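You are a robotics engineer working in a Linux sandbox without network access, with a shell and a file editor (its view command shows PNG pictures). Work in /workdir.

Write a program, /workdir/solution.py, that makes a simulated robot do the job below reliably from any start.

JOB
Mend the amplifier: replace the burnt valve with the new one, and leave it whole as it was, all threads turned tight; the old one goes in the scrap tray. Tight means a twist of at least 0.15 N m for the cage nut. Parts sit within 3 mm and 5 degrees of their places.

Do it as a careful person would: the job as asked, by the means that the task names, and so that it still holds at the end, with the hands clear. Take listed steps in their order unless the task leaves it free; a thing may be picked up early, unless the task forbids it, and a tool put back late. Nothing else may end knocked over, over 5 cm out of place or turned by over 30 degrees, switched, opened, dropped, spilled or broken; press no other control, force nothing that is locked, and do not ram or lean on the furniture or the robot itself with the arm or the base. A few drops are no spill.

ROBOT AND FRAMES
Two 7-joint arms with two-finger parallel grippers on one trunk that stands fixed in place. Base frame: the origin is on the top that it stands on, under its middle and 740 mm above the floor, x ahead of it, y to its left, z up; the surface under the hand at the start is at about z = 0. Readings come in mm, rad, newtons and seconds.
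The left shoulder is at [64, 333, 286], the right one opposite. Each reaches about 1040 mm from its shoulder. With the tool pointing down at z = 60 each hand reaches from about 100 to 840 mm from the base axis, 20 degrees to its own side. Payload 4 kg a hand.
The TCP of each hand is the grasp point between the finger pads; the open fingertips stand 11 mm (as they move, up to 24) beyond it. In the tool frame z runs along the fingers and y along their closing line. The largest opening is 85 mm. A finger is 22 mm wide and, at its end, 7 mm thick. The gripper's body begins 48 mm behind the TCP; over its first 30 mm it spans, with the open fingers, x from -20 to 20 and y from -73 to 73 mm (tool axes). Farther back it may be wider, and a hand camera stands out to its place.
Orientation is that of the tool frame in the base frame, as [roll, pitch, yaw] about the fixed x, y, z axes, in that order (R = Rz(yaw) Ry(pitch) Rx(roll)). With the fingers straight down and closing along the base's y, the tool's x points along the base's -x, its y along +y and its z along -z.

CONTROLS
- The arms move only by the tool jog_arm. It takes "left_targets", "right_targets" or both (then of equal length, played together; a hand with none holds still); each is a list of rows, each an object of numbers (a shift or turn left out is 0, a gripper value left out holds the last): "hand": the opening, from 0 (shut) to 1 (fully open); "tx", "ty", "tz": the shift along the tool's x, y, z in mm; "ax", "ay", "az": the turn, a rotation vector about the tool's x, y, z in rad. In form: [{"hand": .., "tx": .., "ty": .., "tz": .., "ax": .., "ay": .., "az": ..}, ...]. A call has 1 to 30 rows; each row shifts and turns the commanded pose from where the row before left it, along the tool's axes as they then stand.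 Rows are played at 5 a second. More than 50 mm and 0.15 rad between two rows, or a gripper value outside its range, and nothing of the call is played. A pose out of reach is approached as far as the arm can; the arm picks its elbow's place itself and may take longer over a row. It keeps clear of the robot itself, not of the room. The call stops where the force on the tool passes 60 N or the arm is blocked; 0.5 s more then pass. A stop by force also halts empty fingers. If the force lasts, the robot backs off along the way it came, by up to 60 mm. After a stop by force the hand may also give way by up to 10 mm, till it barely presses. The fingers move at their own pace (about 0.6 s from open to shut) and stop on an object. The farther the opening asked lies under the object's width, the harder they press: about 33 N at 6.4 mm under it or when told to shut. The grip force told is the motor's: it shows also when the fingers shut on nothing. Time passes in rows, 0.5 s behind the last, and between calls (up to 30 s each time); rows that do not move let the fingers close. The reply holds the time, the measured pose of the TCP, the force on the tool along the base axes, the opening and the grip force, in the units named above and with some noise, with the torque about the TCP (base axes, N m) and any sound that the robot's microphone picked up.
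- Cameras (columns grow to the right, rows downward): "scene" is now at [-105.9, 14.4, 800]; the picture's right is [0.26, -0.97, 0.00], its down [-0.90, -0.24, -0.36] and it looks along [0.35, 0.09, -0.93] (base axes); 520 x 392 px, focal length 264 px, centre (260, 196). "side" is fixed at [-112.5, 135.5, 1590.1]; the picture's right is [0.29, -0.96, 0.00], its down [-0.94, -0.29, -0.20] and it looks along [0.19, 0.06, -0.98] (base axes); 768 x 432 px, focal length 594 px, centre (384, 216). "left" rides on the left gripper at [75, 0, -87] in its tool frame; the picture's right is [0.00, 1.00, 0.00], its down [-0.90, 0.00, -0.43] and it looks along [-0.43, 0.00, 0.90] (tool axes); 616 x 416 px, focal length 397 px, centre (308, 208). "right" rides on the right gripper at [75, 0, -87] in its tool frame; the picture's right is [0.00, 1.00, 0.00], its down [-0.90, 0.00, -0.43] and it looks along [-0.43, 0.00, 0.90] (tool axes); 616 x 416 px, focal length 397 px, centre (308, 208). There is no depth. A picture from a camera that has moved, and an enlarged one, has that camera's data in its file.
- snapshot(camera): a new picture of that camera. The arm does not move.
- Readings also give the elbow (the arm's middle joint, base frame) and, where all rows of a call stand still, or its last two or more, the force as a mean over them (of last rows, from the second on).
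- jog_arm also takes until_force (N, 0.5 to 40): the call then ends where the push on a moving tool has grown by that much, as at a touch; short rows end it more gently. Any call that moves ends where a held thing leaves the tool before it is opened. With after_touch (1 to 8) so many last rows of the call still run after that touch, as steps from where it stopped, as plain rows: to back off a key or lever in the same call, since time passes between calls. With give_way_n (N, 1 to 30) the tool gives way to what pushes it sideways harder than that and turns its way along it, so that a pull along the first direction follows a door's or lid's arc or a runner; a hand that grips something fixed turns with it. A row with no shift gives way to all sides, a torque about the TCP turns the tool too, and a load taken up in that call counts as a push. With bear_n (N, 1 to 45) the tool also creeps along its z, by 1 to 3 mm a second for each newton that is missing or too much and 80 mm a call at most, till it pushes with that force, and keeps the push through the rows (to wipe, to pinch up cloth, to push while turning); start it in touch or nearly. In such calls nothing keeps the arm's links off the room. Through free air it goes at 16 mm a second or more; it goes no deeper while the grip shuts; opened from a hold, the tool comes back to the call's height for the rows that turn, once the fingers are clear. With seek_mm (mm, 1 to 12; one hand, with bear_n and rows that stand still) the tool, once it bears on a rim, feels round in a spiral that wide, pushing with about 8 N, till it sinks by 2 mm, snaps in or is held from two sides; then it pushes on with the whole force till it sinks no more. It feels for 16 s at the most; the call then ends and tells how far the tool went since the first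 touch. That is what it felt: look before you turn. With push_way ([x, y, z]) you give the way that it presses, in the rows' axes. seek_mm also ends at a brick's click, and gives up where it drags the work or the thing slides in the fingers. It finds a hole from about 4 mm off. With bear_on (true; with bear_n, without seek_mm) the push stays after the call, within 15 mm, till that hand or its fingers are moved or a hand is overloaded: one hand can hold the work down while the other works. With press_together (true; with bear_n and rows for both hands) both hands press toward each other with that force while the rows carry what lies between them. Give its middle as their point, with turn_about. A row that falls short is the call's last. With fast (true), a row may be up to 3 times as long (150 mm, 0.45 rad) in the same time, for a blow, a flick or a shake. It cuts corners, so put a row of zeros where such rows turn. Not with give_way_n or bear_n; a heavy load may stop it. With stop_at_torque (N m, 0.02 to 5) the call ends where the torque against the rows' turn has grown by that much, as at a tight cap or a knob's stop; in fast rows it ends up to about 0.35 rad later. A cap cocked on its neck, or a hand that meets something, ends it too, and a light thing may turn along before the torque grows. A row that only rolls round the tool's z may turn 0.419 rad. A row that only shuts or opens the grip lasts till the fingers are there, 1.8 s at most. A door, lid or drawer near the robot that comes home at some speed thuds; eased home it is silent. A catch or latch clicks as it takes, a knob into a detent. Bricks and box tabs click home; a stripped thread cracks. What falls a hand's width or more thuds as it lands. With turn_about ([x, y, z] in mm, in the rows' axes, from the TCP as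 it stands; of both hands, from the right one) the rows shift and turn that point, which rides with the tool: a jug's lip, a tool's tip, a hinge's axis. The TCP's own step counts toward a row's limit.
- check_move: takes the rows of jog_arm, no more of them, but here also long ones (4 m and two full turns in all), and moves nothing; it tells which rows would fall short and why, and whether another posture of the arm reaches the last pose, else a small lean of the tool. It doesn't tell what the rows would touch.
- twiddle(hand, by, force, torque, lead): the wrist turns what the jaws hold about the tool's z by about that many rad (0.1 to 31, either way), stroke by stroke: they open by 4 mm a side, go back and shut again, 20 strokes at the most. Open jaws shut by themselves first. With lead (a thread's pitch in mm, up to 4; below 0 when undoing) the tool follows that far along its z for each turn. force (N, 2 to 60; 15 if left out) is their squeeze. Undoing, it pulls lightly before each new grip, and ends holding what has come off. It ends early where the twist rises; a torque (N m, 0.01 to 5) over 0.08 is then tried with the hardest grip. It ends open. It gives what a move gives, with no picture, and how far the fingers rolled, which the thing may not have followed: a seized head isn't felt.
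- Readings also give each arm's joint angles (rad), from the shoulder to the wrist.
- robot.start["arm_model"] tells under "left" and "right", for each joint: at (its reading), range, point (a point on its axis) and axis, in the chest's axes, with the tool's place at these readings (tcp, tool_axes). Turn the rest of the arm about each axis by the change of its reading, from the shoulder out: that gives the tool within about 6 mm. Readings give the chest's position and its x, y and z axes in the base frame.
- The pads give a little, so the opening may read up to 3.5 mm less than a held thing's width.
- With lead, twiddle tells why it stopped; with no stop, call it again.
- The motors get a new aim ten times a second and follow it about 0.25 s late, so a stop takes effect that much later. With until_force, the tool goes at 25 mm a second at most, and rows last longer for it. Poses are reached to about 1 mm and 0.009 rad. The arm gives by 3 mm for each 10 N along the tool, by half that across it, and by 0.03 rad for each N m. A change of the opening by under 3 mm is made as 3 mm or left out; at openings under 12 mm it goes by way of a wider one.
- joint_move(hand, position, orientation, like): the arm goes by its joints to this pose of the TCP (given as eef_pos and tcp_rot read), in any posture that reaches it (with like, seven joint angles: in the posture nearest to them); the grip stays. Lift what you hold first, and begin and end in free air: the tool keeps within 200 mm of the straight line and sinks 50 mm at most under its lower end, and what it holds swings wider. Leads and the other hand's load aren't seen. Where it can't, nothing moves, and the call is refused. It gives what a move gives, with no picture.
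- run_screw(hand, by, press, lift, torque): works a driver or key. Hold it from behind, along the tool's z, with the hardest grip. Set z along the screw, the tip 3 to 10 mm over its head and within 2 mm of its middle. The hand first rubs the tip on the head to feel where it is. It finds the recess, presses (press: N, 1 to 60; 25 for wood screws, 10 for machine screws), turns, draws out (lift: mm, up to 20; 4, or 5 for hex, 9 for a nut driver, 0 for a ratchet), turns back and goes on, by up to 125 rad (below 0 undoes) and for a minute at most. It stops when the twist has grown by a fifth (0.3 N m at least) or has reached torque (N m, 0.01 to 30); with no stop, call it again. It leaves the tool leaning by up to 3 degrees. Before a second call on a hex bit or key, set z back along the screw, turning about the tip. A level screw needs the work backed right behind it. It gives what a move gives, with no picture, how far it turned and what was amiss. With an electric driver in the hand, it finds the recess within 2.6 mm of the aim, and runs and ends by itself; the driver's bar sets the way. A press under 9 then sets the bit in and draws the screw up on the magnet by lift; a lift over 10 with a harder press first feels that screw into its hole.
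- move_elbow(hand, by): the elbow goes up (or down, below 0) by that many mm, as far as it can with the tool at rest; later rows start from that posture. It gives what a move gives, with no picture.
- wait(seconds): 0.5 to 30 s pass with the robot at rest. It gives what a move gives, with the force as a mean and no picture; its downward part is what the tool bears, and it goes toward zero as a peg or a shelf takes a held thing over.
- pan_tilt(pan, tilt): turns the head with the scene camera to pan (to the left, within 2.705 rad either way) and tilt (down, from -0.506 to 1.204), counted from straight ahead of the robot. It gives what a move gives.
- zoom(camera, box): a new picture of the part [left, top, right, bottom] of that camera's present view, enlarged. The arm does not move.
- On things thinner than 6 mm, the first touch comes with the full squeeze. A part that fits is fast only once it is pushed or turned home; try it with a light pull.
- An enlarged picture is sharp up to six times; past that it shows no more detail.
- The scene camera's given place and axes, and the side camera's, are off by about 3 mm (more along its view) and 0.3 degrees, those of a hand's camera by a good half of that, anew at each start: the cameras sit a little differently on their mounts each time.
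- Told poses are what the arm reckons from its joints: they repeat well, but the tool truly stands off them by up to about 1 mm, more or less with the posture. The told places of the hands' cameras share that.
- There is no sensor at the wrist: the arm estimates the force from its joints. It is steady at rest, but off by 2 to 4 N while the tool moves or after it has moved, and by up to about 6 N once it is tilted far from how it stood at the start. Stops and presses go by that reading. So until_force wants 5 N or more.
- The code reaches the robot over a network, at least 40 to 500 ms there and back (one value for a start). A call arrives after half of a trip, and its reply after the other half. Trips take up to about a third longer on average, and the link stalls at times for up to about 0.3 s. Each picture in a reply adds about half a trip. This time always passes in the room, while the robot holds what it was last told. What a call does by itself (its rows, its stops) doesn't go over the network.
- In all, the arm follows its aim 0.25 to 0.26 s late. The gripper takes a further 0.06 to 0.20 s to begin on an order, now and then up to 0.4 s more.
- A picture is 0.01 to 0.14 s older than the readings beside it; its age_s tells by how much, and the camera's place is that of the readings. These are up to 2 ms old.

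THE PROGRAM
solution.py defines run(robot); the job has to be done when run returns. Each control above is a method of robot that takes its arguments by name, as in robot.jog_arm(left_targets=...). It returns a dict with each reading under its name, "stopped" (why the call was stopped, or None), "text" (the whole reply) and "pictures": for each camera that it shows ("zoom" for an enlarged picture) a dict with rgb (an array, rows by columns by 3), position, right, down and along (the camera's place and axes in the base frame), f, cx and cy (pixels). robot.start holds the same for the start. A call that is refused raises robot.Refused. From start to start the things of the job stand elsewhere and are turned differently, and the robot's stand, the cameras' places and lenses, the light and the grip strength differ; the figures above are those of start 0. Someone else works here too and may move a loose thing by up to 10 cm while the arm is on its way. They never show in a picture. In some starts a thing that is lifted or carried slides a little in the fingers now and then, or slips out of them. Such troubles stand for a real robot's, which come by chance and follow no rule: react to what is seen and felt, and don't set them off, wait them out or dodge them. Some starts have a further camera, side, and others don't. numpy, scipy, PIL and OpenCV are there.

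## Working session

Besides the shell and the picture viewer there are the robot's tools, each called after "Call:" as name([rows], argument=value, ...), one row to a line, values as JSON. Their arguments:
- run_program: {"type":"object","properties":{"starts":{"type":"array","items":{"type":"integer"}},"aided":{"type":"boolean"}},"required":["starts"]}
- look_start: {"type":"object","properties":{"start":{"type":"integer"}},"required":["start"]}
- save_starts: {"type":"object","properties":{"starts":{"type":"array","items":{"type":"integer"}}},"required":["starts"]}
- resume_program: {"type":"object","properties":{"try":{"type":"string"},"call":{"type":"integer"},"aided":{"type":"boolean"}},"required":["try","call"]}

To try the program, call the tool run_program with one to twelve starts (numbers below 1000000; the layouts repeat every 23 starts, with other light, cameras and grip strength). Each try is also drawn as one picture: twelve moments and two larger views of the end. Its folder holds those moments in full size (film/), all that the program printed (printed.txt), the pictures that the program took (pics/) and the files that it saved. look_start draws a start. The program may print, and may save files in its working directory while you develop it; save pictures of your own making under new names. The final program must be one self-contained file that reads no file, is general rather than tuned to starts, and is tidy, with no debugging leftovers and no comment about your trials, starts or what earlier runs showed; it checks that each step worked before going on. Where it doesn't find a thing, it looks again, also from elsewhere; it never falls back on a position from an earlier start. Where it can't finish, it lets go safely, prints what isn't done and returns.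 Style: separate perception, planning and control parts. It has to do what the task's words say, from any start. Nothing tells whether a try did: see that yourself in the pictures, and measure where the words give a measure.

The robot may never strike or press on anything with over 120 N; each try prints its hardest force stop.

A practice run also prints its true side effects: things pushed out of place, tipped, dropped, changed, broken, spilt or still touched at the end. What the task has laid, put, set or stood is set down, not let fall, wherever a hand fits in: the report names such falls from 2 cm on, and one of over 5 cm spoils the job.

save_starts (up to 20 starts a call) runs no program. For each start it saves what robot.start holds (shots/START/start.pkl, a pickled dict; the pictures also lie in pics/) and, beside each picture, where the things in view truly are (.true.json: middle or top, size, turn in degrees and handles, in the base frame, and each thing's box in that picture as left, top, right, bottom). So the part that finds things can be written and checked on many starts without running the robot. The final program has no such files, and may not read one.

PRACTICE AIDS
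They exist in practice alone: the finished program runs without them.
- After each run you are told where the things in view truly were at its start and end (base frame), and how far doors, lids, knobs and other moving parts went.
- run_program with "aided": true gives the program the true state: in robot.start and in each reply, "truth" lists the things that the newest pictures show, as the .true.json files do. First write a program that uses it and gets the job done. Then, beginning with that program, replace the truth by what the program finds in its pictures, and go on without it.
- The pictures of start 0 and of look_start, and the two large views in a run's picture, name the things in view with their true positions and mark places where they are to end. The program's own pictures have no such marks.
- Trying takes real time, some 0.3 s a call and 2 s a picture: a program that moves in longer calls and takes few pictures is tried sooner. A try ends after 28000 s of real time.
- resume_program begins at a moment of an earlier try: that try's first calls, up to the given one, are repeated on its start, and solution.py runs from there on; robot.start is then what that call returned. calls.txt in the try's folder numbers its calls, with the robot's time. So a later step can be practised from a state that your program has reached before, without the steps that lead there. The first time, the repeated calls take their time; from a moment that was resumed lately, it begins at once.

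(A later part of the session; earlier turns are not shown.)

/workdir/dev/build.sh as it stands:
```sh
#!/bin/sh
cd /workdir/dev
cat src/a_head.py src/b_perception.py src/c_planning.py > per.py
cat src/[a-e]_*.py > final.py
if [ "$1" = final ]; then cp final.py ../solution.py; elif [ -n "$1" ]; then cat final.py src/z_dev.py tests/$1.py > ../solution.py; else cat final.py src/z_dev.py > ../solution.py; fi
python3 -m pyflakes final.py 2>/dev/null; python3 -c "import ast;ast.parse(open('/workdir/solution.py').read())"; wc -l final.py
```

```bash
cd /workdir/dev; sed -n 380,741p src/e_job.py
```

```text
                continue
            grasp = self.reach_for(thing, failed)
            if not self.grasp_loose(thing, grasp):
                failed.append(grasp)
                thing.lean = thing.lean or None
                continue
            found = replace(thing)
            thing.lean, self.slant = grasp.lean_after, grasp.tilt_after
            makeshift = found.tumbled or by_ends(found, grasp.yaw) or (self.slant and thing.kind is not VALVE)
            if not thing.lean and not makeshift:
                return
            self.set_right(thing, found, grasp)
            failed.clear()
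        raise Unreachable(f"the {thing.kind.name} could not be picked up")

    def set_right(self, thing, found, grasp):
        """Set the held thing down so that the next grasp is a better one."""
        for thing.spot in [thing.spot] * (thing.spot is not None) + self.free_spots(thing):
            for yaw, after in placings(replace(found, spot=thing.spot), grasp, self.boxes()):
                if self.arm.can_follow(self.way_to_carry(thing.spot, yaw)):
                    self.twist = after.pose[3] - yaw
                    self.set_down(thing, yaw)
                    thing.lean = None if thing.kind.round else 0
                    return
        raise Unfinished(f"the {thing.kind.name} could not be set upright")

    def set_down(self, thing, yaw=90):
        """Set the held thing on the table, at its spot or at another one if something is there."""
        for _ in range(4):
            self.carry(thing.spot[:3] + [0, 0, 30], yaw)
            self.watch_hold(self.look())
            lowest = min(self.tcp_height(-8), 40)       # a part that hangs askew touches late
            if self.arm.feel(lowest) and self.held_pose()[2] > 4:
                self.arm.feel(lowest)
                self.watch_hold(self.look())
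            if self.held_pose()[2] < 8:
                thing.pose = self.held_pose() * [1, 1, 0, 1]
                self.let_go(max(self.arm.width + 12, 0 if thing.lean else thing.kind.opening))
                self.loose.append(thing)
                self.arm.rise(40, step=15)
                return True
            self.arm.rise(30, step=10)
            self.choose_spot(thing)
        raise Unfinished(f"the {thing.kind.name} could not be set down")

    def note_drop(self, thing):
        """After a slip, see whether the part has landed on its seat; otherwise it is loose somewhere below."""
        last, self.held = self.held_pose() if self.held else self.home(thing), None
        self.arm.grip(max(thing.kind.opening, self.arm.width + 10))
        level = level_under(last, broad(self.boxes(but=thing))) if thing.kind in (NUT, CAP) else 0
        thing.pose, thing.lean = np.array([*last[:2], level, last[3]]), None
        self.loose += [thing] * (thing not in self.loose)
        if apart(last, self.home(thing)) < 70:
            height = self.height_in_place(thing, self.hover(thing, max(thing.kind.rim + 45, last[2])))
            if height is not None:
                thing.pose, thing.lean = self.home(thing) + [0, 0, height, 0], 0
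                self.loose.remove(thing)

    def fetch(self, thing):
        """Get a thing into the hand, from the table or from its place in the amplifier."""
        if thing in self.loose:
            self.pick_up(thing)
        else:
            self.arm.unwind()
            (self.unscrew if thing.kind is NUT else self.pull_out)(thing)
        if thing.kind is VALVE and abs(self.slant - self.arm.angles[1]) < 1:
            self.check_hold(thing, self.look())

    def deliver(self, thing, put_down):
        """Do `put_down` with the thing in the hand, fetching it first, and again if it slips out."""
        for _ in range(5):
            try:
                if not self.held:
                    self.fetch(thing)
                if put_down(thing):
                    return
                if thing.kind is not VALVE:
                    self.set_down(thing)
            except Dropped:
                self.note_drop(thing)
        raise Unfinished(f"the {thing.kind.name} could not be put in its place")

    # ---- Taking apart ----

    def grasp_in_place(self, thing, yaw=None):
        kind, foot = thing.kind, thing.pose[2]
        for _ in range(3):
            self.hover(thing, foot + 40)
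            thing.pose = self.home(thing) + [0, 0, foot - kind.home, 0]
            if yaw is not None:
                self.arm.move([*self.arm.aim, yaw])
            if self.descend_on(thing, None if kind.round else thing.pose[3]) and self.take_hold(thing, kind.width):
                return
            self.arm.rise(40, step=15)
        raise Unfinished(f"the {kind.name} could not be gripped")

    def pull_out(self, thing):
        """Draw a part straight up off its seat, slowly while that holds it back."""
        self.grasp_in_place(thing)
        start = self.arm.position[2]
        while self.arm.position[2] < start + 8 or self.arm.push < -8:
            if self.arm.push < -PRESS_LIMIT or self.arm.aim[2] > start + 40:
                self.arm.rise(GIVE * self.arm.push, step=2)
                self.let_go(thing.kind.opening)
                raise Unfinished(f"the {thing.kind.name} does not come off")
            self.arm.rise(2.5)
        self.arm.rise(25, step=10)

    def unscrew(self, nut):
        """Turn a nut up, half a turn a stroke, until a light pull takes it off."""
        self.grasp_in_place(nut, stroke_range(self.home(nut))[0])
        self.held = self.arm.held_width = None
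        for batch, strokes in enumerate((round(13 - 2 * (nut.pose[2] - NUT.home)), 2, 2, 4, 6)):
            for count in range(strokes):
                self.arm.stroke(-1, 21 if count else 15, sink=0 if batch else -0.5)
                if count < strokes - 1:
                    self.arm.stroke(1, 34)
            height = self.arm.position[2]
            nut.pose[2] = height - NUT.grip
            if self.take_hold(nut, NUT.width) and not self.arm.feel(height + 14, force=7, step=2):
                return
            self.arm.settle([*nut.pose[:2], height])
            self.let_go(34)
            if strokes > 0:
                self.arm.stroke(1, 34)
        raise Unfinished("the cage nut does not come off")

    def park(self, part):
        self.deliver(part, self.set_down)
        if not self.seen_in_place(part, 6):
            part.lean = None
            self.find(part)

    def take_off(self, part):
        """Take a part off and park it. If it falls into a tight corner, it waits there until more is clear."""
        try:
            self.park(part)
        except (Lost, Unreachable) as reason:
            if not part.kind.round and (isinstance(reason, Lost) or part.pose[2] > 1):
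                raise       # it may be lying over the valves
            self.strays.append(part)

    def gather(self):
        strays, self.strays = self.strays, []
        for part in strays:
            self.take_off(part)

    def scrap_burnt_valve(self):
        valve = self.burnt_valve
        self.arm.unwind()
        valve.offset = find_burnt_side(self.look_over_amplifier(), self.amplifier)
        for offset in (-SOCKET, SOCKET):
            if valve.offset is None:
                valve.offset = find_burnt_side(self.hover(Thing(VALVE, offset=offset), 187), self.amplifier)
        if valve.offset is None:
            raise Unfinished("neither valve looks burnt")
        valve.pose, self.new_valve.offset = self.home(valve), valve.offset
        try:
            self.deliver(valve, self.lay_in_tray)
        except Unreachable:
            if distance_to(Box(self.tray.pose, TRAY.size), valve.pose[:3]) > 0:
                raise

    def tray_seen(self, radius, swing):
        fit = locate(self.look(), TRAY.shape, self.tray.pose, radius, swing)
        if fit.support >= TRAY.support:
            self.tray.pose = fit.pose
        return fit.support >= TRAY.support

    def go_over_tray(self):
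        """Go to where the camera sees the tray, and return a path into it that the arm can follow."""
        for lookout in LOOKOUTS:
            paths = tray_paths(self.tray.pose, self.boxes(but=self.tray)) or [tray_path(self.tray.pose[:2], 160)]
            first = paths[0][0]
            self.arm.travel([*first[:2], 290], [min(first[3], 140)])
            self.arm.move(first)
            if self.tray_seen(20, 8) or self.tray_seen(120, 45):
                for path in tray_paths(self.tray.pose, self.boxes(but=self.tray))[:20]:
                    if self.arm.can_follow(path):
                        return path
                raise Unfinished("the scrap tray is out of reach")
            self.arm.move([*first[:2], 290, 140, 0, 0])
            found = find_by_colour(self.look_from_head(lookout), TRAY, is_orange, 20, 90)
            self.tray.pose = self.tray.pose if found is None else found
        raise Unfinished("the scrap tray was not found")

    def lay_in_tray(self, _valve):
        for _ in range(4):
            above, tipped, near, down = self.go_over_tray()
            planned, lowest = self.tray.pose, down[2] - 20
            self.arm.move(above, tipped, near)
            landed = self.arm.feel(lowest)
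            if landed and self.arm.position[2] > 62:
                landed = self.arm.feel(lowest)
            if landed and self.arm.position[2] < 68 and self.tray_seen(10, 4) and apart(planned, self.tray.pose) < 15:
                self.let_go(VALVE.opening)
                self.arm.move(self.arm.aim - 30 * self.arm.aim_axes[:, 2] + [0, 0, 40], step=20)
            else:
                self.arm.rise(40, step=20)
            self.arm.move(tipped, above)
            inside = not self.held and is_dark(tray_floor(self.look(), self.tray.pose)).mean() > 0.06
            self.arm.move([*above[:2], 290, 140, 0, 0])
            if inside:
                return True
            if not self.held:
                raise Unfinished("the burnt valve is not seen in the scrap tray")
        raise Unfinished("the burnt valve could not be laid in the scrap tray")

    # ---- Putting together ----

    def enter(self, part):
        """Lower the held part onto its studs, pins or socket, feeling for them. Returns whether it is on."""
        kind = part.kind
        clear = {CAGE: 200, VALVE: 145}.get(kind, kind.rim + 25)
        view = self.hover(part, clear)
        if kind is VALVE and abs(part.pose[2] - IN_STAND) < 1:
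            self.check_hold(part, view)
        else:
            self.watch_hold(view)
        home = self.home(part)
        if kind is VALVE:
            socket = locate(view, socket_shape, home, 3)
            home = socket.pose if socket.support > 0.6 else home
        self.bring(np.array([*home[:2], clear, home[3]]))
        self.arm.feel(self.tcp_height(kind.rim + 8), force=8, step=5)
        self.arm.sounds.clear()
        for shift in probing_offsets(1.3 if kind is VALVE else 1.7):
            self.bring(np.array([*(home[:2] + shift), max(kind.rim, self.held_pose()[2]) + 5, home[3]]))
            touched = self.arm.feel(self.tcp_height(kind.home - 8), force=14 if kind is VALVE else 6, step=2)
            self.watch_hold(self.look())
            if touched and self.held_pose()[2] < kind.entered:
                return True
            self.arm.rise(max(kind.rim - self.held_pose()[2], 0) + 1, step=5)
        self.arm.rise(15, step=5)
        return False

    def press(self):
        """Push down until something snaps in or the force is as high as it should get."""
        spot = self.arm.position[:2]
        for _ in range(40):
            if self.arm.heard("snap") or self.arm.push > PRESS_LIMIT:
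                break
            self.arm.move(self.arm.aim + [*0.6 * (spot - self.arm.position[:2]), -1.5])
        return self.arm.heard("snap")

    def insert(self, part):
        """Put the held part in its place and make it fast. Returns False, still holding it, if it won't go on."""
        kind = part.kind
        if not self.enter(part):
            return False
        snapped = kind in (VALVE, CAP) and self.press()
        self.let_go(min(kind.opening, 42))
        self.arm.rise(35, step=15)
        if kind in (VALVE, CAP) and not snapped:
            self.push_home(part)
        if kind is NUT:
            self.screw_down(part)
        elif kind is not CAP:
            self.check_home(part)
        part.pose = self.home(part)
        return True

    def touch_top(self, part):
        """Lay the shut fingertips on a part. Returns how far above its home it is."""
        home = self.home(part)
        seated = home[2] + part.kind.size[2] + FINGERTIP
        self.arm.move([*home[:2], seated + 20, self.arm.angles[0], 0, 0])
        self.arm.grip(0)
        self.arm.settle([*home[:2], seated + 15])
        self.arm.feel(seated - 5, step=2)
        return self.arm.position[2] - seated

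    def push_home(self, part):
        """Press on the top of a part that has not snapped in."""
        done = abs(self.touch_top(part)) < 1.5 or self.press()
        self.arm.rise(35, step=5)
        if not done:
            raise Unfinished(f"the {part.kind.name} does not snap in")

    def check_home(self, part):
        """See that a part sits in its place; where the picture leaves a doubt, feel it."""
        height = self.height_in_place(part, self.look())
        if height is None or abs(height) > 1.5:
            height = self.touch_top(part)
            self.arm.rise(35, step=15)
        if abs(height) > 2.8:
            raise Unfinished(f"the {part.kind.name} does not sit in its place")

    def turn_down(self, height, loosen_first):
        """Turn the nut between the open fingers down from this height. Returns whether it got tight."""
        try:
            if loosen_first:
                self.arm.stroke(-1, 15)
                self.arm.grip(34)
            for _ in range(int((height - 0.8) / 0.5)):
                if self.arm.stroke(1, 21, 0.5, stop_at_torque=0.45):
                    break
                self.arm.stroke(-1, 34)
        except Dropped:
            return False
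        return self.arm.tighten(NUT_TORQUE)

    def screw_down(self, nut):
        """Turn a nut that sits on its stud down, until it is both low and tight. In doubt it is tightened anew."""
        tight, allowance = False, 1.2
        for _ in range(8):
            self.arm.unwind()
            height = self.height_in_place(nut, self.hover(nut, NUT.home + 35))
            if height is None:
                raise Dropped
            if tight and height < allowance:
                return
            nut.pose = self.home(nut) + [0, 0, max(height - 0.5, 0), 0]
            low, high = stroke_range(nut.pose)
            self.arm.move([*self.arm.aim, low if tight else high])
            if not self.descend_on(nut):
                continue
            allowance = 2.0 if tight else allowance
            tight = self.turn_down(height, loosen_first=tight)
            self.arm.grip(NUT.opening)
            self.arm.rise(35, step=15)
        raise Unfinished("the cage nut does not get tight")

    def put_in(self, part):
        self.deliver(part, self.insert)

    def put_back(self, part):
        """Put a part back. If a nut falls into a tight corner, returns the steps that open the amplifier for it."""
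        try:
            return self.put_in(part)
        except (Lost, Unreachable):
            if part.kind is not NUT:
                raise
        covers = [other for other in self.parts if other.kind in (NUT, CAGE) and other not in self.loose]
        return ([(f"take off a {other.kind.name} again", self.park, other) for other in covers]
                + [("pick up the fallen cage nut", self.park, part)]
                + [(f"put back a {other.kind.name}", self.put_in, other) for other in [*covers[::-1], part]])

    def withdraw(self):
        """Set down what is still held, and take the hand away."""
        if self.held:
            self.choose_spot(self.held)
            self.set_down(self.held)
        place, yaw, _ = RESTS["right"]
        self.arm.travel(place, [yaw], height=290, opening=FULL_OPENING)


def run(robot):
    job = Job(robot)
    steps = job.steps()
    try:
        while steps:
            _, action, *arguments = steps[0]
            steps[:1] = action(*arguments) or []
    except (Unfinished, Dropped, robot.Refused) as reason:
        print(f"Stopped: {reason}. Not done: {'; '.join(step[0] for step in steps)}.")
    try:
        job.withdraw()
    except (Unfinished, Dropped, robot.Refused) as reason:
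        print(f"The hand could not be withdrawn: {reason}.")
    if not steps:
        print("The amplifier is mended.")
```

```bash
cd /workdir/dev; cat src/d_arm.py; cat src/z_dev.py
```

```text
# ======================================================================================================
# Control: the arm
# ======================================================================================================

GIVE = 0.3      # mm per N along the tool
RESTS = {"left": ([220, 560, 430], 220, [0.7, -0.43, 1.06, 1.56, 0.38, 1.79, 2.84]),    # place, yaw and posture
         "right": ([300, -150, 330], 90, [0.66, 0.0, 0.0, 1.8, 0.0, 1.4, 0.9])}


class Arm:
    """One arm. A waypoint is (x, y, z), then optionally yaw, tilt and roll as in `attitude`.

    The robot's rows are steps from the commanded pose, so that pose is tracked here as the aim.
    """

    def __init__(self, robot, side):
        self.robot, self.side, self.reply = robot, side, robot.start
        self.sounds = []
        self.held_width = None
        self.angles = np.array([50.0, 0.0, 0.0])
        self.reset_aim()

    def reading(self, name):
        return np.array(self.reply[f"{self.side}_{name}"], float)

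    @property
    def position(self):
        return self.reading("eef_pos")

    @property
    def axes(self):
        return Rotation.from_euler("xyz", self.reading("tcp_rot")).as_matrix()

    @property
    def yaw(self):
        return nearest_angle(bearing(self.axes[:, 0]), self.angles[0], 360)

    @property
    def push(self):
        """The upward force on the tool."""
        return self.reading("ft_force")[2]

    @property
    def width(self):
        return float(self.reading("gripper_width"))

    def reset_aim(self):
        self.aim, self.aim_axes = self.position, self.axes
        if not self.angles[2]:
            self.angles[0] = self.yaw

    def call(self, control, **arguments):
        self.reply = getattr(self.robot, control)(**arguments)
        self.sounds += [line for line in self.reply["text"].splitlines() if line.startswith("heard")]
        return self.reply["stopped"]

    def heard(self, sound):
        return any(sound in line for line in self.sounds)

    def jog(self, rows, **options):
        """Play rows. Returns whether the touch or twist asked for in the options ended them."""
        stopped = self.call("jog_arm", **{f"{self.side}_targets": rows}, **options)
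        fell_short = "out of reach" in self.reply["text"]
        as_asked = bool(stopped) and "asked" in stopped
        if as_asked and "until_force" in options:
            self.aim[2] = self.position[2]
        elif stopped or fell_short:
            self.reset_aim()
        if stopped and not as_asked:
            self.call("wait", seconds=0.6)
        if "left the tool" in (stopped or "") or (self.held_width and self.width < self.held_width / 2):
            self.held_width = None
            raise Dropped
        if fell_short or (stopped and not as_asked):
            raise Unfinished(f"the {self.side} arm did not get through: {stopped or 'out of reach'}")
        return as_asked

    def rows(self, waypoints, step, turn_step=8):
        """The rows along straight lines through the waypoints, and the aim and angles where they end."""
        rows, aim, aim_axes, angles = [], self.aim, self.aim_axes, self.angles
        for waypoint in waypoints:
            start, run = aim, waypoint[:3] - aim
            swing = np.append(waypoint[3:], angles[len(waypoint) - 3:]) - angles
            leftover = Rotation.from_matrix(attitude(*angles).T @ aim_axes).as_rotvec()
            turning = np.abs(swing).sum() + np.degrees(np.linalg.norm(leftover))
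            count = int(max(1, np.ceil(np.linalg.norm(run) / step), np.ceil(turning / turn_step)))
            for share in np.arange(1, count + 1) / count:
                axes = attitude(*(angles + share * swing)) @ Rotation.from_rotvec((1 - share) * leftover).as_matrix()
                shift = np.round(aim_axes.T @ (start + share * run - aim), 1)
                turn = np.round(Rotation.from_matrix(aim_axes.T @ axes).as_rotvec(), 3)
                rows.append(dict(zip(("tx", "ty", "tz", "ax", "ay", "az"), [*shift.tolist(), *turn.tolist()])))
                aim, aim_axes = aim + aim_axes @ shift, aim_axes @ Rotation.from_rotvec(turn).as_matrix()
            angles = angles + swing
        return rows, (aim, aim_axes, angles)

    def can_follow(self, waypoints):
        rows, _ = self.rows(waypoints, 150, 25)
        reply = self.robot.check_move(**{f"{self.side}_targets": rows[:30]})
        return not reply.get(f"{self.side} hand would fall short")

    def move(self, *waypoints, step=45.0, opening=None):
        """Go through the waypoints and come to rest."""
        rows, end = self.rows(waypoints, step)
        if opening is not None:
            rows[0]["hand"] = min(opening / FULL_OPENING, 1)
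        rows += [{"tz": 0.0}] * 2
        self.aim, self.aim_axes, self.angles = end
        for first in range(0, len(rows), 30):
            self.jog(rows[first:first + 30])

    def rise(self, by, step=45.0):
        self.move(self.aim + [0, 0, by], step=step)

    def feel(self, z, force=6.0, step=3.0):
        """Go up or down until the TCP is at height z or meets something. Returns whether it met something."""
        rows, end = self.rows([self.aim + [0, 0, z - self.position[2]]], step)
        self.aim, self.aim_axes, self.angles = end
        return any(self.jog(rows[first:first + 30], until_force=force) for first in range(0, len(rows), 30))

    def way_to(self, goal, angles, height=CRUISE):
        """Waypoints from free air to a goal, by way of a height at which nothing is in the way."""
        self.aim = self.position
        if apart(self.aim, goal) < 15 and abs(angles[0] - self.angles[0]) < 20:
            height = max(self.aim[2], goal[2])
        up, *across = route(self.aim, goal, max(height, goal[2]))
        angles = np.append(angles, np.zeros(3 - len(angles)))
        return [up] + [[*point, *angles] for point in across]

    def travel(self, goal, angles, height=CRUISE, opening=None):
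        self.move(*self.way_to(goal, angles, height), opening=opening)

    def settle(self, goal, yaw=None):
        """Go to a place close by, correcting by the readings."""
        for _ in range(3):
            miss, turn = goal - self.position, 0.0 if yaw is None else yaw - self.yaw
            if np.hypot(*miss[:2]) < 0.55 and abs(miss[2]) < 1 and abs(turn) < 0.2:
                return
            miss *= 1 if np.linalg.norm(miss) > 2 else 0.7
            self.move([*(self.aim + miss), self.angles[0] + turn], step=20)

    def grip(self, opening):
        if opening:
            self.held_width = None
        self.jog([{"hand": min(opening / FULL_OPENING, 1)}])

    def lift_loosely(self, by):
        """Rise with the least squeeze, so that what is held swings down, and then hold it fast."""
        self.jog([{"hand": (self.width - 2.5) / FULL_OPENING}])
        self.rise(by, step=10)
        self.grip(0)

    def wipe(self, shift, force):
        """Move level while pressing down."""
        self.jog(self.rows([self.aim + shift], 5)[0] + [{"tz": 0.0}] * 2, bear_n=force)
        self.reset_aim()

    def stroke(self, way, opening, sink=0.0, **options):
        """Roll the hand by one stroke, clockwise from above if `way` is 1, with the fingers at an opening."""
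        sinks = np.diff(np.round(np.linspace(0, sink, 9), 1))
        rows = [{"az": way * STROKE / 8, "tz": float(part)} for part in sinks]
        self.aim = self.aim + sink * self.aim_axes[:, 2]
        self.aim_axes = self.aim_axes @ about_z(np.degrees(way * STROKE))
        self.angles[0] -= np.degrees(way * STROKE) / 2
        twisted = self.jog([{"hand": opening / FULL_OPENING}] + rows, **options)
        self.angles[0] -= 0 if twisted else np.degrees(way * STROKE) / 2
        return twisted

    def tighten(self, torque):
        """Turn what is between the fingers a little further. Returns whether the torque was reached."""
        stopped = self.call("twiddle", hand=self.side, by=16, lead=1, torque=torque)
        base, _, upper_arm, *_, wrist = np.degrees(self.reading("joint angles"))
        self.angles[0] = base - upper_arm + wrist       # rough, but it tells which way round the hand has gone
        self.reset_aim()
        return bool(stopped) and "torque asked" in stopped

    def unload(self):
        for _ in range(4):
            if self.push > 4:
                self.rise(0.9 * GIVE * self.push, step=2)

    def swing_to_rest(self):
        place, yaw, posture = RESTS[self.side]
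        self.call("joint_move", hand=self.side, position=place, like=posture,
                  orientation=Rotation.from_matrix(attitude(yaw)).as_euler("xyz").tolist())
        self.reset_aim()

    def unwind(self):
        """If the upper arm has rolled far over, go to the rest and take up the plain posture there."""
        if abs(self.reading("joint angles")[2]) > 0.9:
            place, yaw, _ = RESTS[self.side]
            self.travel(place, [yaw], height=290)
            self.call("move_elbow", hand=self.side, by=300)
            self.swing_to_rest()




# ---------------- development logging ----------------
import builtins, json, functools, traceback
np.set_printoptions(precision=1, suppress=True, linewidth=220)
_log = open('log.txt', 'w'); _state = dict(truth=[], n=0, job=None, clock=0, depth=0)
def log(*a): builtins.print(*a, file=_log, flush=True)
def _near(name, X):
    c = [t for t in _state['truth'] if name in t['name'] and 'centre' in t]
    if not c: return None
    t = min(c, key=lambda t: np.linalg.norm(np.array([*t['centre'][:2], t['foot_top_z'][0]])-X[:3]))
    return np.array([*t['centre'][:2], t['foot_top_z'][0]])-X[:3], t['tilt']
class _Robot:
    def __init__(s, r): s.r = r; s.start = r.start; s.Refused = r.Refused; s.n = 0
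    def __getattr__(s, name):
        def f(**k):
            s.n += 1
            try: r = getattr(s.r, name)(**k)
            except s.Refused as e: log('  REFUSED', name, e); raise
            if 'truth' in r: _state['truth'] = r['truth']
            if 'right_eef_pos' in r and name != 'check_move':
                _state['clock'] = r['clock']; g = lambda k: np.array(r['right_'+k])
                extra = [l for l in r['text'].split('\n') if not l.startswith(('left_', 'right_', 'chest', 'head', 'clock', 'stopped')) and 'joints allow' not in l]
                log(f"  #{s.n} [{r['clock']}] {name} {len(k.get('right_targets', []))}{[x for x in k if 'targets' not in x] or ''} p={g('eef_pos')} F={g('ft_force')} Mz={g('moment')[2]} w={g('gripper_width')} g={g('finger_force')} q={g('joint angles')}", (r['stopped'] or '')[:110], extra or '')
            elif name == 'check_move': log(f'  #{s.n} check_move', {k: v for k, v in r.items() if 'short' in k}, r['text'][:200].replace('\n', ' | '))
            else:
                _state['n'] += 1; log(f'  #{s.n} {name}', k, 'pic', _state['n'])
                p = list(r['pictures'].values())[0]; d = {k: np.asarray(v).tolist() for k, v in p.items() if k != 'rgb'}; j = _state['job']
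                d.update(truth=r.get('truth', []), mount=j.mount.tolist(), tcp=j.arm.position.tolist(), R=j.arm.axes.tolist(), width=j.arm.width, amp=None if j.amplifier is None else j.amplifier.tolist())
                from PIL import Image
                Image.fromarray(p['rgb']).save(f"s{_state['n']:03d}.png"); json.dump(d, open(f"s{_state['n']:03d}.json", 'w'))
            return r
        return f
def _fmt(x):
    if isinstance(x, Thing): return f'<{x.kind.name} {x.pose} lean={x.lean}>'
    if isinstance(x, Grasp): return 'Grasp'+str(np.array(x, float))
    if isinstance(x, Kind): return x.name
    if isinstance(x, View): return 'view'
    if isinstance(x, Fit): return f'{x.pose} s={x.support:.2f}'
    if callable(x): return getattr(x, '__name__', 'f')
    if isinstance(x, (tuple, list)): return '('+', '.join(_fmt(y) for y in x)+')'
    if isinstance(x, float): return f'{x:.2f}'
    return str(x)
_NAMES = dict(nut_shape='cage nut', cap_shape='clamp cap', clamp_shape='valve clamp', cage_shape='valve cage', valve_shape='new valve', tray_shape='scrap tray')
def _wrap_fit(f):
    def g(view, shape, guess, *a):
        r = f(view, shape, guess, *a); t = _near(_NAMES.get(shape.__name__, '??'), r.pose)
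        log(f"FIT {f.__name__} pic{_state['n']} {shape.__name__} {_fmt(a[:2])} d={r.pose-guess} -> {_fmt(r)}", f'truth-fit={t[0]} tilt {t[1]}' if t else ''); return r
    return g
_locate, _recognise = locate, recognise
locate, locate_height = _wrap_fit(locate), _wrap_fit(locate_height)
_locate_held = locate_held
def locate_held(view, thing, guess, yaw):
    r = _locate_held(view, thing, guess, yaw); t = _near(_NAMES.get(thing.shape.__name__, '??'), r.pose)
    log(f"HELD {thing.kind.name} d={r.pose-guess} -> {_fmt(r)}", f'truth-fit={t[0]} tilt {t[1]}' if t else ''); return r
def recognise(view, kind, guess, radius, **k):
    global locate
    keep, locate = locate, _locate
    try: r = _recognise(view, kind, guess, radius, **k)
    finally: locate = keep
    t = _near({CLAMP: 'valve clamp', CAGE: 'valve cage', VALVE: ' valve'}.get(kind, kind.name), r[0].pose)
    if r[0].support > 0.6 or view.mm_per_pixel(guess) < 0.7: log(f"REC pic{_state['n']} {kind.name} -> {_fmt(r[0])} m={r[0].merit:.0f} lean={r[1]}", f'truth-fit={t[0]} tilt {t[1]}' if t else '')
    return r
def _wrap(name, f):
    @functools.wraps(f)
    def g(*a, **k):
        args = a[1:] if isinstance(a[0], Job) else a[:1]
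        log(f"CALL {name} {_fmt(args)[:150]}")
        try: r = f(*a, **k)
        except Exception as e: log('RAISE', name, type(e).__name__, e); raise
        j = _state['job']
        if r is not None or j.held: log(f'RET {name}', _fmt(r)[:150] if r is not None else '', f'held={j.held_pose()} lever={j.lever}' if j.held else '')
        return r
    return g
for _n in 'take_off park gather put_back put_in scrap_burnt_valve measure_amplifier find sightings identify reach_for set_right note_drop choose_spot pick_up set_down take_hold enter press push_home touch_top screw_down go_over_tray lay_in_tray check_home withdraw unscrew pull_out check_hold drag_clear'.split():
    if hasattr(Job, _n): setattr(Job, _n, _wrap(_n, getattr(Job, _n)))
for _n in 'find_burnt_side'.split(): globals()[_n] = _wrap(_n, globals()[_n])
_init = Job.__init__
def _job_init(s, robot): _state['job'] = s; _init(s, robot)
Job.__init__ = _job_init
_run = run
def run(robot):
    try: _run(_Robot(robot))
    except Exception: log(traceback.format_exc()); raise
    j = _state['job']; log('END', _state['clock'], 'mount', j.mount[:3], np.degrees(j.mount[3:])*10, 'amp', j.amplifier)
```

```bash
cd /workdir/dev; ./build.sh final; awk 'length>120' final.py; cp -r src old/src_075; cp ../solution.py old/solution_075.py
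```

```text
2003 final.py
```

Call:
run_program(starts=[295,296,297,298,299,300,301,302,303,304,305,306])

```text
start 295: the program ran to its end; ended at 993 s after 471 calls; force stops 0; side effects: none; picture: runs/075_start295/film.png
truly, at the start (base frame, mm): amplifier chassis middle [202.0, 85.0, 94.0], turned -114.0 degrees; valve cage middle [162.0, 102.0, 128.0], turned -114.0 degrees; new valve middle [246.0, -141.0, 55.0], turned 164.0 degrees; cage nut middle [201.0, 190.0, 184.0], turned -114.0 degrees; cage nut middle [124.0, 14.0, 184.0], turned -114.0 degrees; scrap tray top [31.0, -180.0, 2.0], turned -84.0 degrees; valve stand middle [238.0, -170.0, 11.0], turned -106.0 degrees
truly, at the end (base frame, mm): amplifier chassis middle [202.0, 85.0, 94.0], turned -114.0 degrees; valve cage middle [162.0, 103.0, 127.0], turned -114.0 degrees; new valve middle [151.0, 76.0, 102.0], turned 140.0 degrees; cage nut middle [201.0, 190.0, 183.0], turned 52.0 degrees; cage nut middle [124.0, 14.0, 183.0], turned -60.0 degrees; burnt valve middle [32.0, -177.0, 19.0], turned -109.0 degrees; scrap tray top [31.0, -180.0, 2.0], turned -84.0 degrees; valve stand middle [238.0, -170.0, 11.0], turned -106.0 degrees; amplifier leaflet middle [458.0, 508.0, 133.0], turned -99.0 degrees; scrap tray middle [31.0, -180.0, 18.0], turned -84.0 degrees
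The amplifier is mended.

start 296: the program ran to its end; ended at 1062 s after 498 calls; force stops 0; side effects: none; picture: runs/075_start296/film.png
truly, at the start (base frame, mm): amplifier chassis middle [177.0, 113.0, 94.0], turned -90.0 degrees; valve cage middle [134.0, 114.0, 128.0], turned -90.0 degrees; new valve middle [377.0, -50.0, 55.0], turned 149.0 degrees; cage nut middle [134.0, 210.0, 184.0], turned -90.0 degrees; cage nut middle [133.0, 18.0, 184.0], turned -90.0 degrees; scrap tray top [74.0, -174.0, 2.0], turned -94.0 degrees; valve stand middle [361.0, -76.0, 11.0], turned -121.0 degrees; amplifier leaflet middle [453.0, 528.0, 133.0], turned -90.0 degrees
truly, at the end (base frame, mm): amplifier chassis middle [177.0, 113.0, 94.0], turned -90.0 degrees; valve cage middle [134.0, 114.0, 127.0], turned -90.0 degrees; new valve middle [134.0, 86.0, 102.0], turned 148.0 degrees; cage nut middle [134.0, 210.0, 183.0], turned 101.0 degrees; cage nut middle [134.0, 18.0, 183.0], turned -4.0 degrees; burnt valve middle [78.0, -178.0, 19.0], turned -111.0 degrees; scrap tray top [74.0, -174.0, 2.0], turned -94.0 degrees; valve stand middle [361.0, -76.0, 11.0], turned -121.0 degrees; scrap tray middle [74.0, -174.0, 18.0], turned -94.0 degrees; amplifier leaflet middle [453.0, 528.0, 133.0], turned -90.0 degrees
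The amplifier is mended.

start 297: the program ran to its end; ended at 1052 s after 504 calls; force stops 0; side effects: none; picture: runs/075_start297/film.png
truly, at the start (base frame, mm): amplifier chassis middle [192.0, 120.0, 94.0], turned -73.0 degrees; valve cage middle [151.0, 107.0, 128.0], turned -73.0 degrees; new valve middle [179.0, -135.0, 55.0], turned -170.0 degrees; cage nut middle [123.0, 198.0, 184.0], turned -73.0 degrees; cage nut middle [180.0, 15.0, 184.0], turned -73.0 degrees; scrap tray top [61.0, -152.0, 2.0], turned -91.0 degrees; amplifier leaflet middle [452.0, 480.0, 133.0], turned -94.0 degrees; valve stand middle [184.0, -165.0, 11.0], turned -80.0 degrees
truly, at the end (base frame, mm): amplifier chassis middle [192.0, 120.0, 94.0], turned -73.0 degrees; valve cage middle [151.0, 107.0, 127.0], turned -73.0 degrees; new valve middle [160.0, 80.0, 102.0], turned -152.0 degrees; cage nut middle [123.0, 198.0, 183.0], turned 88.0 degrees; cage nut middle [180.0, 15.0, 183.0], turned 23.0 degrees; burnt valve middle [57.0, -152.0, 19.0], turned -55.0 degrees; scrap tray top [61.0, -152.0, 2.0], turned -91.0 degrees; valve stand middle [184.0, -165.0, 11.0], turned -80.0 degrees; scrap tray middle [61.0, -152.0, 18.0], turned -91.0 degrees; amplifier leaflet middle [452.0, 480.0, 133.0], turned -94.0 degrees
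The amplifier is mended.

start 298: the program ran to its end; ended at 1254 s after 538 calls; force stops 0; side effects: none; picture: runs/075_start298/film.png
truly, at the start (base frame, mm): amplifier chassis middle [214.0, 108.0, 94.0], turned -107.0 degrees; valve cage middle [173.0, 120.0, 128.0], turned -107.0 degrees; new valve middle [285.0, -131.0, 55.0], turned -176.0 degrees; cage nut middle [201.0, 212.0, 184.0], turned -107.0 degrees; cage nut middle [145.0, 28.0, 184.0], turned -107.0 degrees; scrap tray top [90.0, -175.0, 2.0], turned -87.0 degrees; valve stand middle [287.0, -161.0, 11.0], turned -86.0 degrees
truly, at the end (base frame, mm): amplifier chassis middle [214.0, 108.0, 94.0], turned -107.0 degrees; valve cage middle [173.0, 120.0, 128.0], turned -106.0 degrees; new valve middle [165.0, 93.0, 102.0], turned 168.0 degrees; clamp cap middle [191.0, 182.0, 155.0], turned -106.0 degrees; cage nut middle [201.0, 212.0, 184.0], turned 61.0 degrees; cage nut middle [145.0, 28.0, 183.0], turned -48.0 degrees; burnt valve middle [90.0, -172.0, 19.0], turned -116.0 degrees; scrap tray top [90.0, -175.0, 2.0], turned -87.0 degrees; valve stand middle [287.0, -161.0, 11.0], turned -86.0 degrees; scrap tray middle [90.0, -175.0, 18.0], turned -87.0 degrees; amplifier leaflet middle [465.0, 467.0, 133.0], turned -89.0 degrees
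The amplifier is mended.

start 299: the program ran to its end; ended at 1074 s after 469 calls; force stops 0; side effects: none; picture: runs/075_start299/film.png
truly, at the start (base frame, mm): amplifier chassis middle [186.0, 109.0, 94.0], turned -88.0 degrees; valve cage middle [143.0, 107.0, 128.0], turned -88.0 degrees; new valve middle [175.0, -76.0, 55.0], turned -180.0 degrees; cage nut middle [140.0, 203.0, 184.0], turned -88.0 degrees; cage nut middle [146.0, 11.0, 184.0], turned -88.0 degrees; scrap tray top [30.0, -151.0, 2.0], turned -95.0 degrees; amplifier leaflet middle [426.0, 497.0, 133.0], turned -105.0 degrees; valve stand middle [175.0, -106.0, 11.0], turned -90.0 degrees
truly, at the end (base frame, mm): amplifier chassis middle [186.0, 109.0, 94.0], turned -88.0 degrees; valve cage middle [142.0, 107.0, 127.0], turned -88.0 degrees; new valve middle [144.0, 79.0, 102.0], turned -162.0 degrees; cage nut middle [140.0, 203.0, 183.0], turned 95.0 degrees; cage nut middle [146.0, 11.0, 183.0], turned -2.0 degrees; burnt valve middle [30.0, -147.0, 19.0], turned -111.0 degrees; scrap tray top [30.0, -151.0, 2.0], turned -95.0 degrees; valve stand middle [175.0, -106.0, 11.0], turned -90.0 degrees; amplifier leaflet middle [426.0, 497.0, 133.0], turned -105.0 degrees; scrap tray middle [30.0, -151.0, 18.0], turned -95.0 degrees
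The amplifier is mended.

start 300: the program ran to its end; ended at 1042 s after 539 calls; force stops 0; side effects: none; picture: runs/075_start300/film.png
truly, at the start (base frame, mm): amplifier chassis middle [240.0, 167.0, 94.0], turned -93.0 degrees; valve cage middle [197.0, 170.0, 128.0], turned -93.0 degrees; new valve middle [244.0, -89.0, 55.0], turned -171.0 degrees; cage nut middle [203.0, 266.0, 184.0], turned -93.0 degrees; cage nut middle [192.0, 74.0, 184.0], turned -93.0 degrees; scrap tray top [56.0, -156.0, 2.0], turned -108.0 degrees; valve stand middle [249.0, -118.0, 11.0], turned -81.0 degrees
truly, at the end (base frame, mm): amplifier chassis middle [240.0, 167.0, 94.0], turned -93.0 degrees; valve cage middle [198.0, 171.0, 128.0], turned -93.0 degrees; new valve middle [196.0, 142.0, 102.0], turned -173.0 degrees; cage nut middle [203.0, 266.0, 183.0], turned 74.0 degrees; cage nut middle [192.0, 74.0, 183.0], turned 90.0 degrees; burnt valve middle [53.0, -151.0, 19.0], turned -116.0 degrees; scrap tray top [56.0, -156.0, 2.0], turned -108.0 degrees; valve stand middle [249.0, -118.0, 11.0], turned -81.0 degrees; scrap tray middle [56.0, -156.0, 18.0], turned -108.0 degrees
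The amplifier is mended.

start 301: the program ran to its end; ended at 1007 s after 483 calls; force stops 0; side effects: none; picture: runs/075_start301/film.png
truly, at the start (base frame, mm): amplifier chassis middle [229.0, 157.0, 94.0], turned -97.0 degrees; valve cage middle [186.0, 162.0, 128.0], turned -97.0 degrees; good valve middle [190.0, 190.0, 102.0], turned -97.0 degrees; new valve middle [313.0, -66.0, 55.0], turned 156.0 degrees; cage nut middle [197.0, 257.0, 184.0], turned -97.0 degrees; cage nut middle [175.0, 67.0, 184.0], turned -97.0 degrees; scrap tray top [137.0, -133.0, 2.0], turned -67.0 degrees; amplifier leaflet middle [490.0, 528.0, 133.0], turned -91.0 degrees
truly, at the end (base frame, mm): amplifier chassis middle [229.0, 157.0, 94.0], turned -97.0 degrees; valve cage middle [187.0, 163.0, 127.0], turned -97.0 degrees; good valve middle [190.0, 190.0, 102.0], turned -97.0 degrees; new valve middle [183.0, 134.0, 102.0], turned 148.0 degrees; cage nut middle [197.0, 257.0, 183.0], turned 72.0 degrees; cage nut middle [175.0, 67.0, 183.0], turned 4.0 degrees; burnt valve middle [137.0, -128.0, 19.0], turned -118.0 degrees; scrap tray top [137.0, -133.0, 2.0], turned -67.0 degrees; valve stand middle [301.0, -93.0, 11.0], turned -115.0 degrees; scrap tray middle [137.0, -133.0, 18.0], turned -67.0 degrees; amplifier leaflet middle [490.0, 528.0, 133.0], turned -91.0 degrees
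The amplifier is mended.

start 302: the program ran to its end; ended at 1069 s after 521 calls; force stops 0; side effects: none; picture: runs/075_start302/film.png
truly, at the start (base frame, mm): amplifier chassis middle [219.0, 158.0, 94.0], turned -91.0 degrees; valve cage middle [176.0, 158.0, 128.0], turned -91.0 degrees; new valve middle [317.0, -95.0, 55.0], turned -150.0 degrees; cage nut middle [177.0, 254.0, 184.0], turned -91.0 degrees; cage nut middle [174.0, 62.0, 184.0], turned -91.0 degrees; scrap tray top [154.0, -98.0, 2.0], turned -108.0 degrees; amplifier leaflet middle [481.0, 378.0, 133.0], turned -100.0 degrees
truly, at the end (base frame, mm): amplifier chassis middle [219.0, 158.0, 94.0], turned -91.0 degrees; valve cage middle [176.0, 158.0, 128.0], turned -91.0 degrees; new valve middle [175.0, 130.0, 103.0], turned -152.0 degrees; cage nut middle [178.0, 254.0, 184.0], turned 79.0 degrees; cage nut middle [174.0, 62.0, 183.0], turned -2.0 degrees; burnt valve middle [160.0, -99.0, 19.0], turned -130.0 degrees; scrap tray top [154.0, -98.0, 2.0], turned -108.0 degrees; valve stand middle [332.0, -121.0, 11.0], turned -60.0 degrees; scrap tray middle [154.0, -98.0, 18.0], turned -108.0 degrees
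The amplifier is mended.

start 303: the program ran to its end; ended at 1032 s after 496 calls; force stops 0; side effects: none; picture: runs/075_start303/film.png
truly, at the start (base frame, mm): amplifier chassis middle [236.0, 142.0, 94.0], turned -86.0 degrees; valve cage middle [193.0, 139.0, 128.0], turned -86.0 degrees; new valve middle [208.0, -51.0, 55.0], turned -142.0 degrees; cage nut middle [186.0, 235.0, 184.0], turned -86.0 degrees; cage nut middle [200.0, 43.0, 184.0], turned -86.0 degrees; scrap tray top [40.0, -165.0, 2.0], turned -66.0 degrees; amplifier leaflet middle [479.0, 481.0, 133.0], turned -89.0 degrees; valve stand middle [226.0, -74.0, 11.0], turned -52.0 degrees
truly, at the end (base frame, mm): amplifier chassis middle [236.0, 142.0, 94.0], turned -86.0 degrees; valve cage middle [192.0, 140.0, 127.0], turned -86.0 degrees; new valve middle [195.0, 111.0, 102.0], turned -109.0 degrees; cage nut middle [186.0, 235.0, 183.0], turned 79.0 degrees; cage nut middle [200.0, 43.0, 183.0], turned 4.0 degrees; burnt valve middle [41.0, -161.0, 19.0], turned -116.0 degrees; scrap tray top [40.0, -165.0, 2.0], turned -66.0 degrees; valve stand middle [226.0, -74.0, 11.0], turned -52.0 degrees; scrap tray middle [40.0, -165.0, 18.0], turned -66.0 degrees; amplifier leaflet middle [479.0, 481.0, 133.0], turned -89.0 degrees
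The amplifier is mended.

start 304: the program ran to its end; ended at 1172 s after 476 calls; force stops 0; side effects: none; picture: runs/075_start304/film.png
truly, at the start (base frame, mm): amplifier chassis middle [249.0, 149.0, 94.0], turned -102.0 degrees; valve cage middle [207.0, 158.0, 128.0], turned -102.0 degrees; new valve middle [260.0, -56.0, 55.0], turned -159.0 degrees; cage nut middle [227.0, 252.0, 184.0], turned -102.0 degrees; cage nut middle [187.0, 64.0, 184.0], turned -102.0 degrees; scrap tray top [72.0, -178.0, 2.0], turned -101.0 degrees; valve stand middle [270.0, -84.0, 11.0], turned -69.0 degrees
truly, at the end (base frame, mm): amplifier chassis middle [249.0, 149.0, 94.0], turned -102.0 degrees; valve cage middle [207.0, 158.0, 128.0], turned -102.0 degrees; new valve middle [201.0, 131.0, 102.0], turned -170.0 degrees; cage nut middle [227.0, 252.0, 184.0], turned 31.0 degrees; cage nut middle [188.0, 64.0, 183.0], turned -8.0 degrees; burnt valve middle [75.0, -178.0, 19.0], turned -109.0 degrees; scrap tray top [72.0, -178.0, 2.0], turned -101.0 degrees; valve stand middle [271.0, -84.0, 11.0], turned -69.0 degrees; scrap tray middle [72.0, -178.0, 18.0], turned -101.0 degrees
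The amplifier is mended.

start 305: the program ran to its end; ended at 1060 s after 480 calls; force stops 0; side effects: none; picture: runs/075_start305/film.png
truly, at the start (base frame, mm): amplifier chassis middle [236.0, 134.0, 94.0], turned -68.0 degrees; valve cage middle [196.0, 118.0, 128.0], turned -68.0 degrees; new valve middle [271.0, -79.0, 55.0], turned 152.0 degrees; cage nut middle [160.0, 207.0, 184.0], turned -68.0 degrees; cage nut middle [232.0, 29.0, 184.0], turned -68.0 degrees; scrap tray top [64.0, -166.0, 2.0], turned -59.0 degrees; valve stand middle [257.0, -105.0, 11.0], turned -118.0 degrees
truly, at the end (base frame, mm): amplifier chassis middle [236.0, 134.0, 94.0], turned -68.0 degrees; valve cage middle [195.0, 118.0, 128.0], turned -68.0 degrees; new valve middle [206.0, 92.0, 102.0], turned 174.0 degrees; cage nut middle [160.0, 207.0, 183.0], turned 108.0 degrees; cage nut middle [232.0, 29.0, 183.0], turned 26.0 degrees; burnt valve middle [67.0, -162.0, 19.0], turned -116.0 degrees; scrap tray top [64.0, -166.0, 2.0], turned -59.0 degrees; valve stand middle [257.0, -105.0, 11.0], turned -118.0 degrees; scrap tray middle [64.0, -166.0, 18.0], turned -59.0 degrees; amplifier leaflet middle [465.0, 556.0, 133.0], turned -77.0 degrees
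The amplifier is mended.

start 306: the program ran to its end; ended at 1239 s after 567 calls; force stops 0; side effects: none; picture: runs/075_start306/film.png
truly, at the start (base frame, mm): amplifier chassis middle [181.0, 73.0, 94.0], turned -92.0 degrees; valve cage middle [138.0, 75.0, 128.0], turned -92.0 degrees; new valve middle [208.0, -220.0, 55.0], turned 165.0 degrees; cage nut middle [141.0, 170.0, 184.0], turned -92.0 degrees; cage nut middle [135.0, -21.0, 184.0], turned -92.0 degrees; scrap tray top [29.0, -180.0, 2.0], turned -93.0 degrees; amplifier leaflet middle [414.0, 362.0, 133.0], turned -93.0 degrees; valve stand middle [200.0, -249.0, 11.0], turned -105.0 degrees
truly, at the end (base frame, mm): amplifier chassis middle [181.0, 73.0, 94.0], turned -92.0 degrees; valve cage middle [139.0, 75.0, 127.0], turned -92.0 degrees; new valve middle [137.0, 47.0, 102.0], turned 150.0 degrees; cage nut middle [141.0, 171.0, 183.0], turned 90.0 degrees; cage nut middle [135.0, -21.0, 183.0], turned 38.0 degrees; burnt valve middle [33.0, -181.0, 19.0], turned -82.0 degrees; scrap tray top [29.0, -180.0, 2.0], turned -93.0 degrees; valve stand middle [200.0, -249.0, 11.0], turned -105.0 degrees; scrap tray middle [29.0, -180.0, 18.0], turned -93.0 degrees; amplifier leaflet middle [414.0, 362.0, 133.0], turned -93.0 degrees
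The amplifier is mended.
```

```bash
cd /workdir/dev; cmp final.py ../solution.py && echo "solution.py is the final build"; cat t72.py; for s in $(seq 295 306); do echo -n "$s waits: "; grep -c ' wait' ../runs/075_start$s/calls.txt; done; ls ../runs/075_start306 | head -20
```

```text
solution.py is the final build
from t59 import *
for d in sys.argv[1:]:
    d='/workdir/runs/'+d
    S=shots_of(d); calls=[l.split() for l in open(d+'/calls.txt')]
    waits=[int(l[0]) for l in calls if len(l)>3 and l[3]=='wait']
    zooms=[int(l[0]) for l in calls if len(l)>3 and l[3]=='zoom']
    print(d[-12:],'waits',waits,'zooms',zooms)
    for w in waits:
        before=[(c,f) for c,f in S if c<w and 'right' in f][-1]; after=[(c,f) for c,f in S if c>w and 'right' in f][0]
        print('  ',w,before[0],tcp(pic(before[1]))[0],'->',after[0],tcp(pic(after[1]))[0])
295 waits: 0
296 waits: 1
297 waits: 0
298 waits: 0
299 waits: 0
300 waits: 1
301 waits: 0
302 waits: 0
303 waits: 0
304 waits: 0
305 waits: 0
306 waits: 1
calls.txt
film
film.png
pics
printed.txt
solution.py
```

View /workdir/runs/075_start306/film.png

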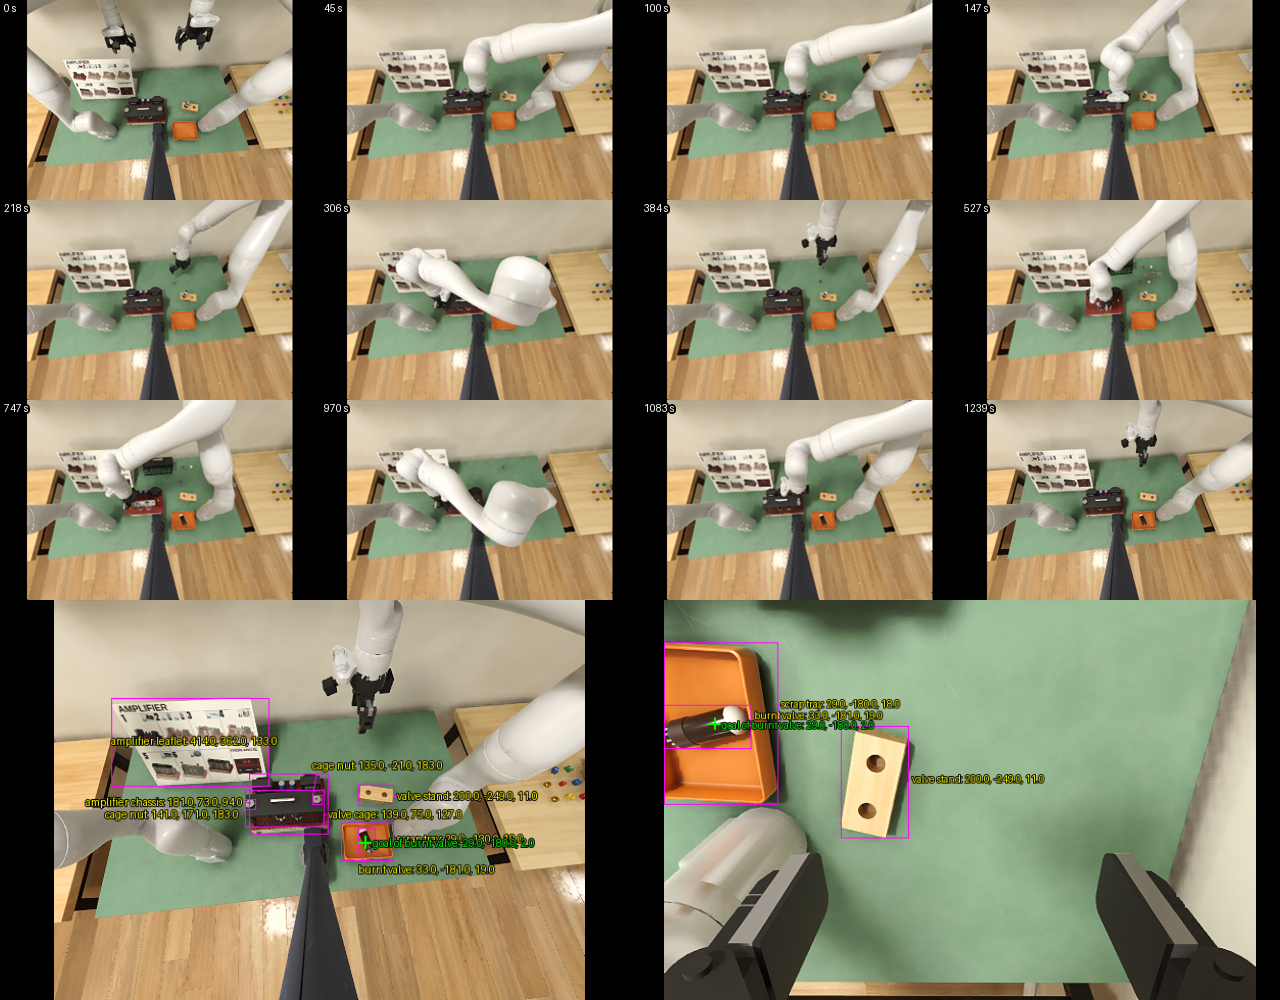

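```bash
cd /workdir/dev; python3 t72.py 075_start296 075_start300 075_start306; for s in 296 300 306; do echo "== $s"; grep -B2 -A1 ' wait' ../runs/075_start$s/calls.txt | cut -c1-200; done; echo; grep -h twiddle ../runs/075_start30[56]/calls.txt | cut -c1-200
```

```text
075_start296 waits [390] zooms []
   390 388 [ 436.1 -415.4   28.7] -> 394 [ 434.5 -415.4  118.1]
075_start300 waits [434] zooms []
   434 431 [ 470.2 -244.6   27.7] -> 438 [301.4 -54.1 117.7]
075_start306 waits [62] zooms [79, 80, 81]
   62 28 [133.7 -22.2 244.8] -> 69 [ 372.1 -190.9  119.3]
== 296
388 740.5 s snapshot
389 742.0 s jog_arm
390 743.3 s wait
391 744.6 s jog_arm
== 300
432 818.0 s jog_arm
433 821.0 s jog_arm
434 822.1 s wait
435 823.3 s jog_arm
== 306
60 194.6 s jog_arm
61 198.0 s jog_arm
62 199.2 s wait
63 200.5 s jog_arm

422 892.0 s twiddle
475 1050.2 s twiddle
505 1027.1 s twiddle
562 1200.7 s twiddle
```

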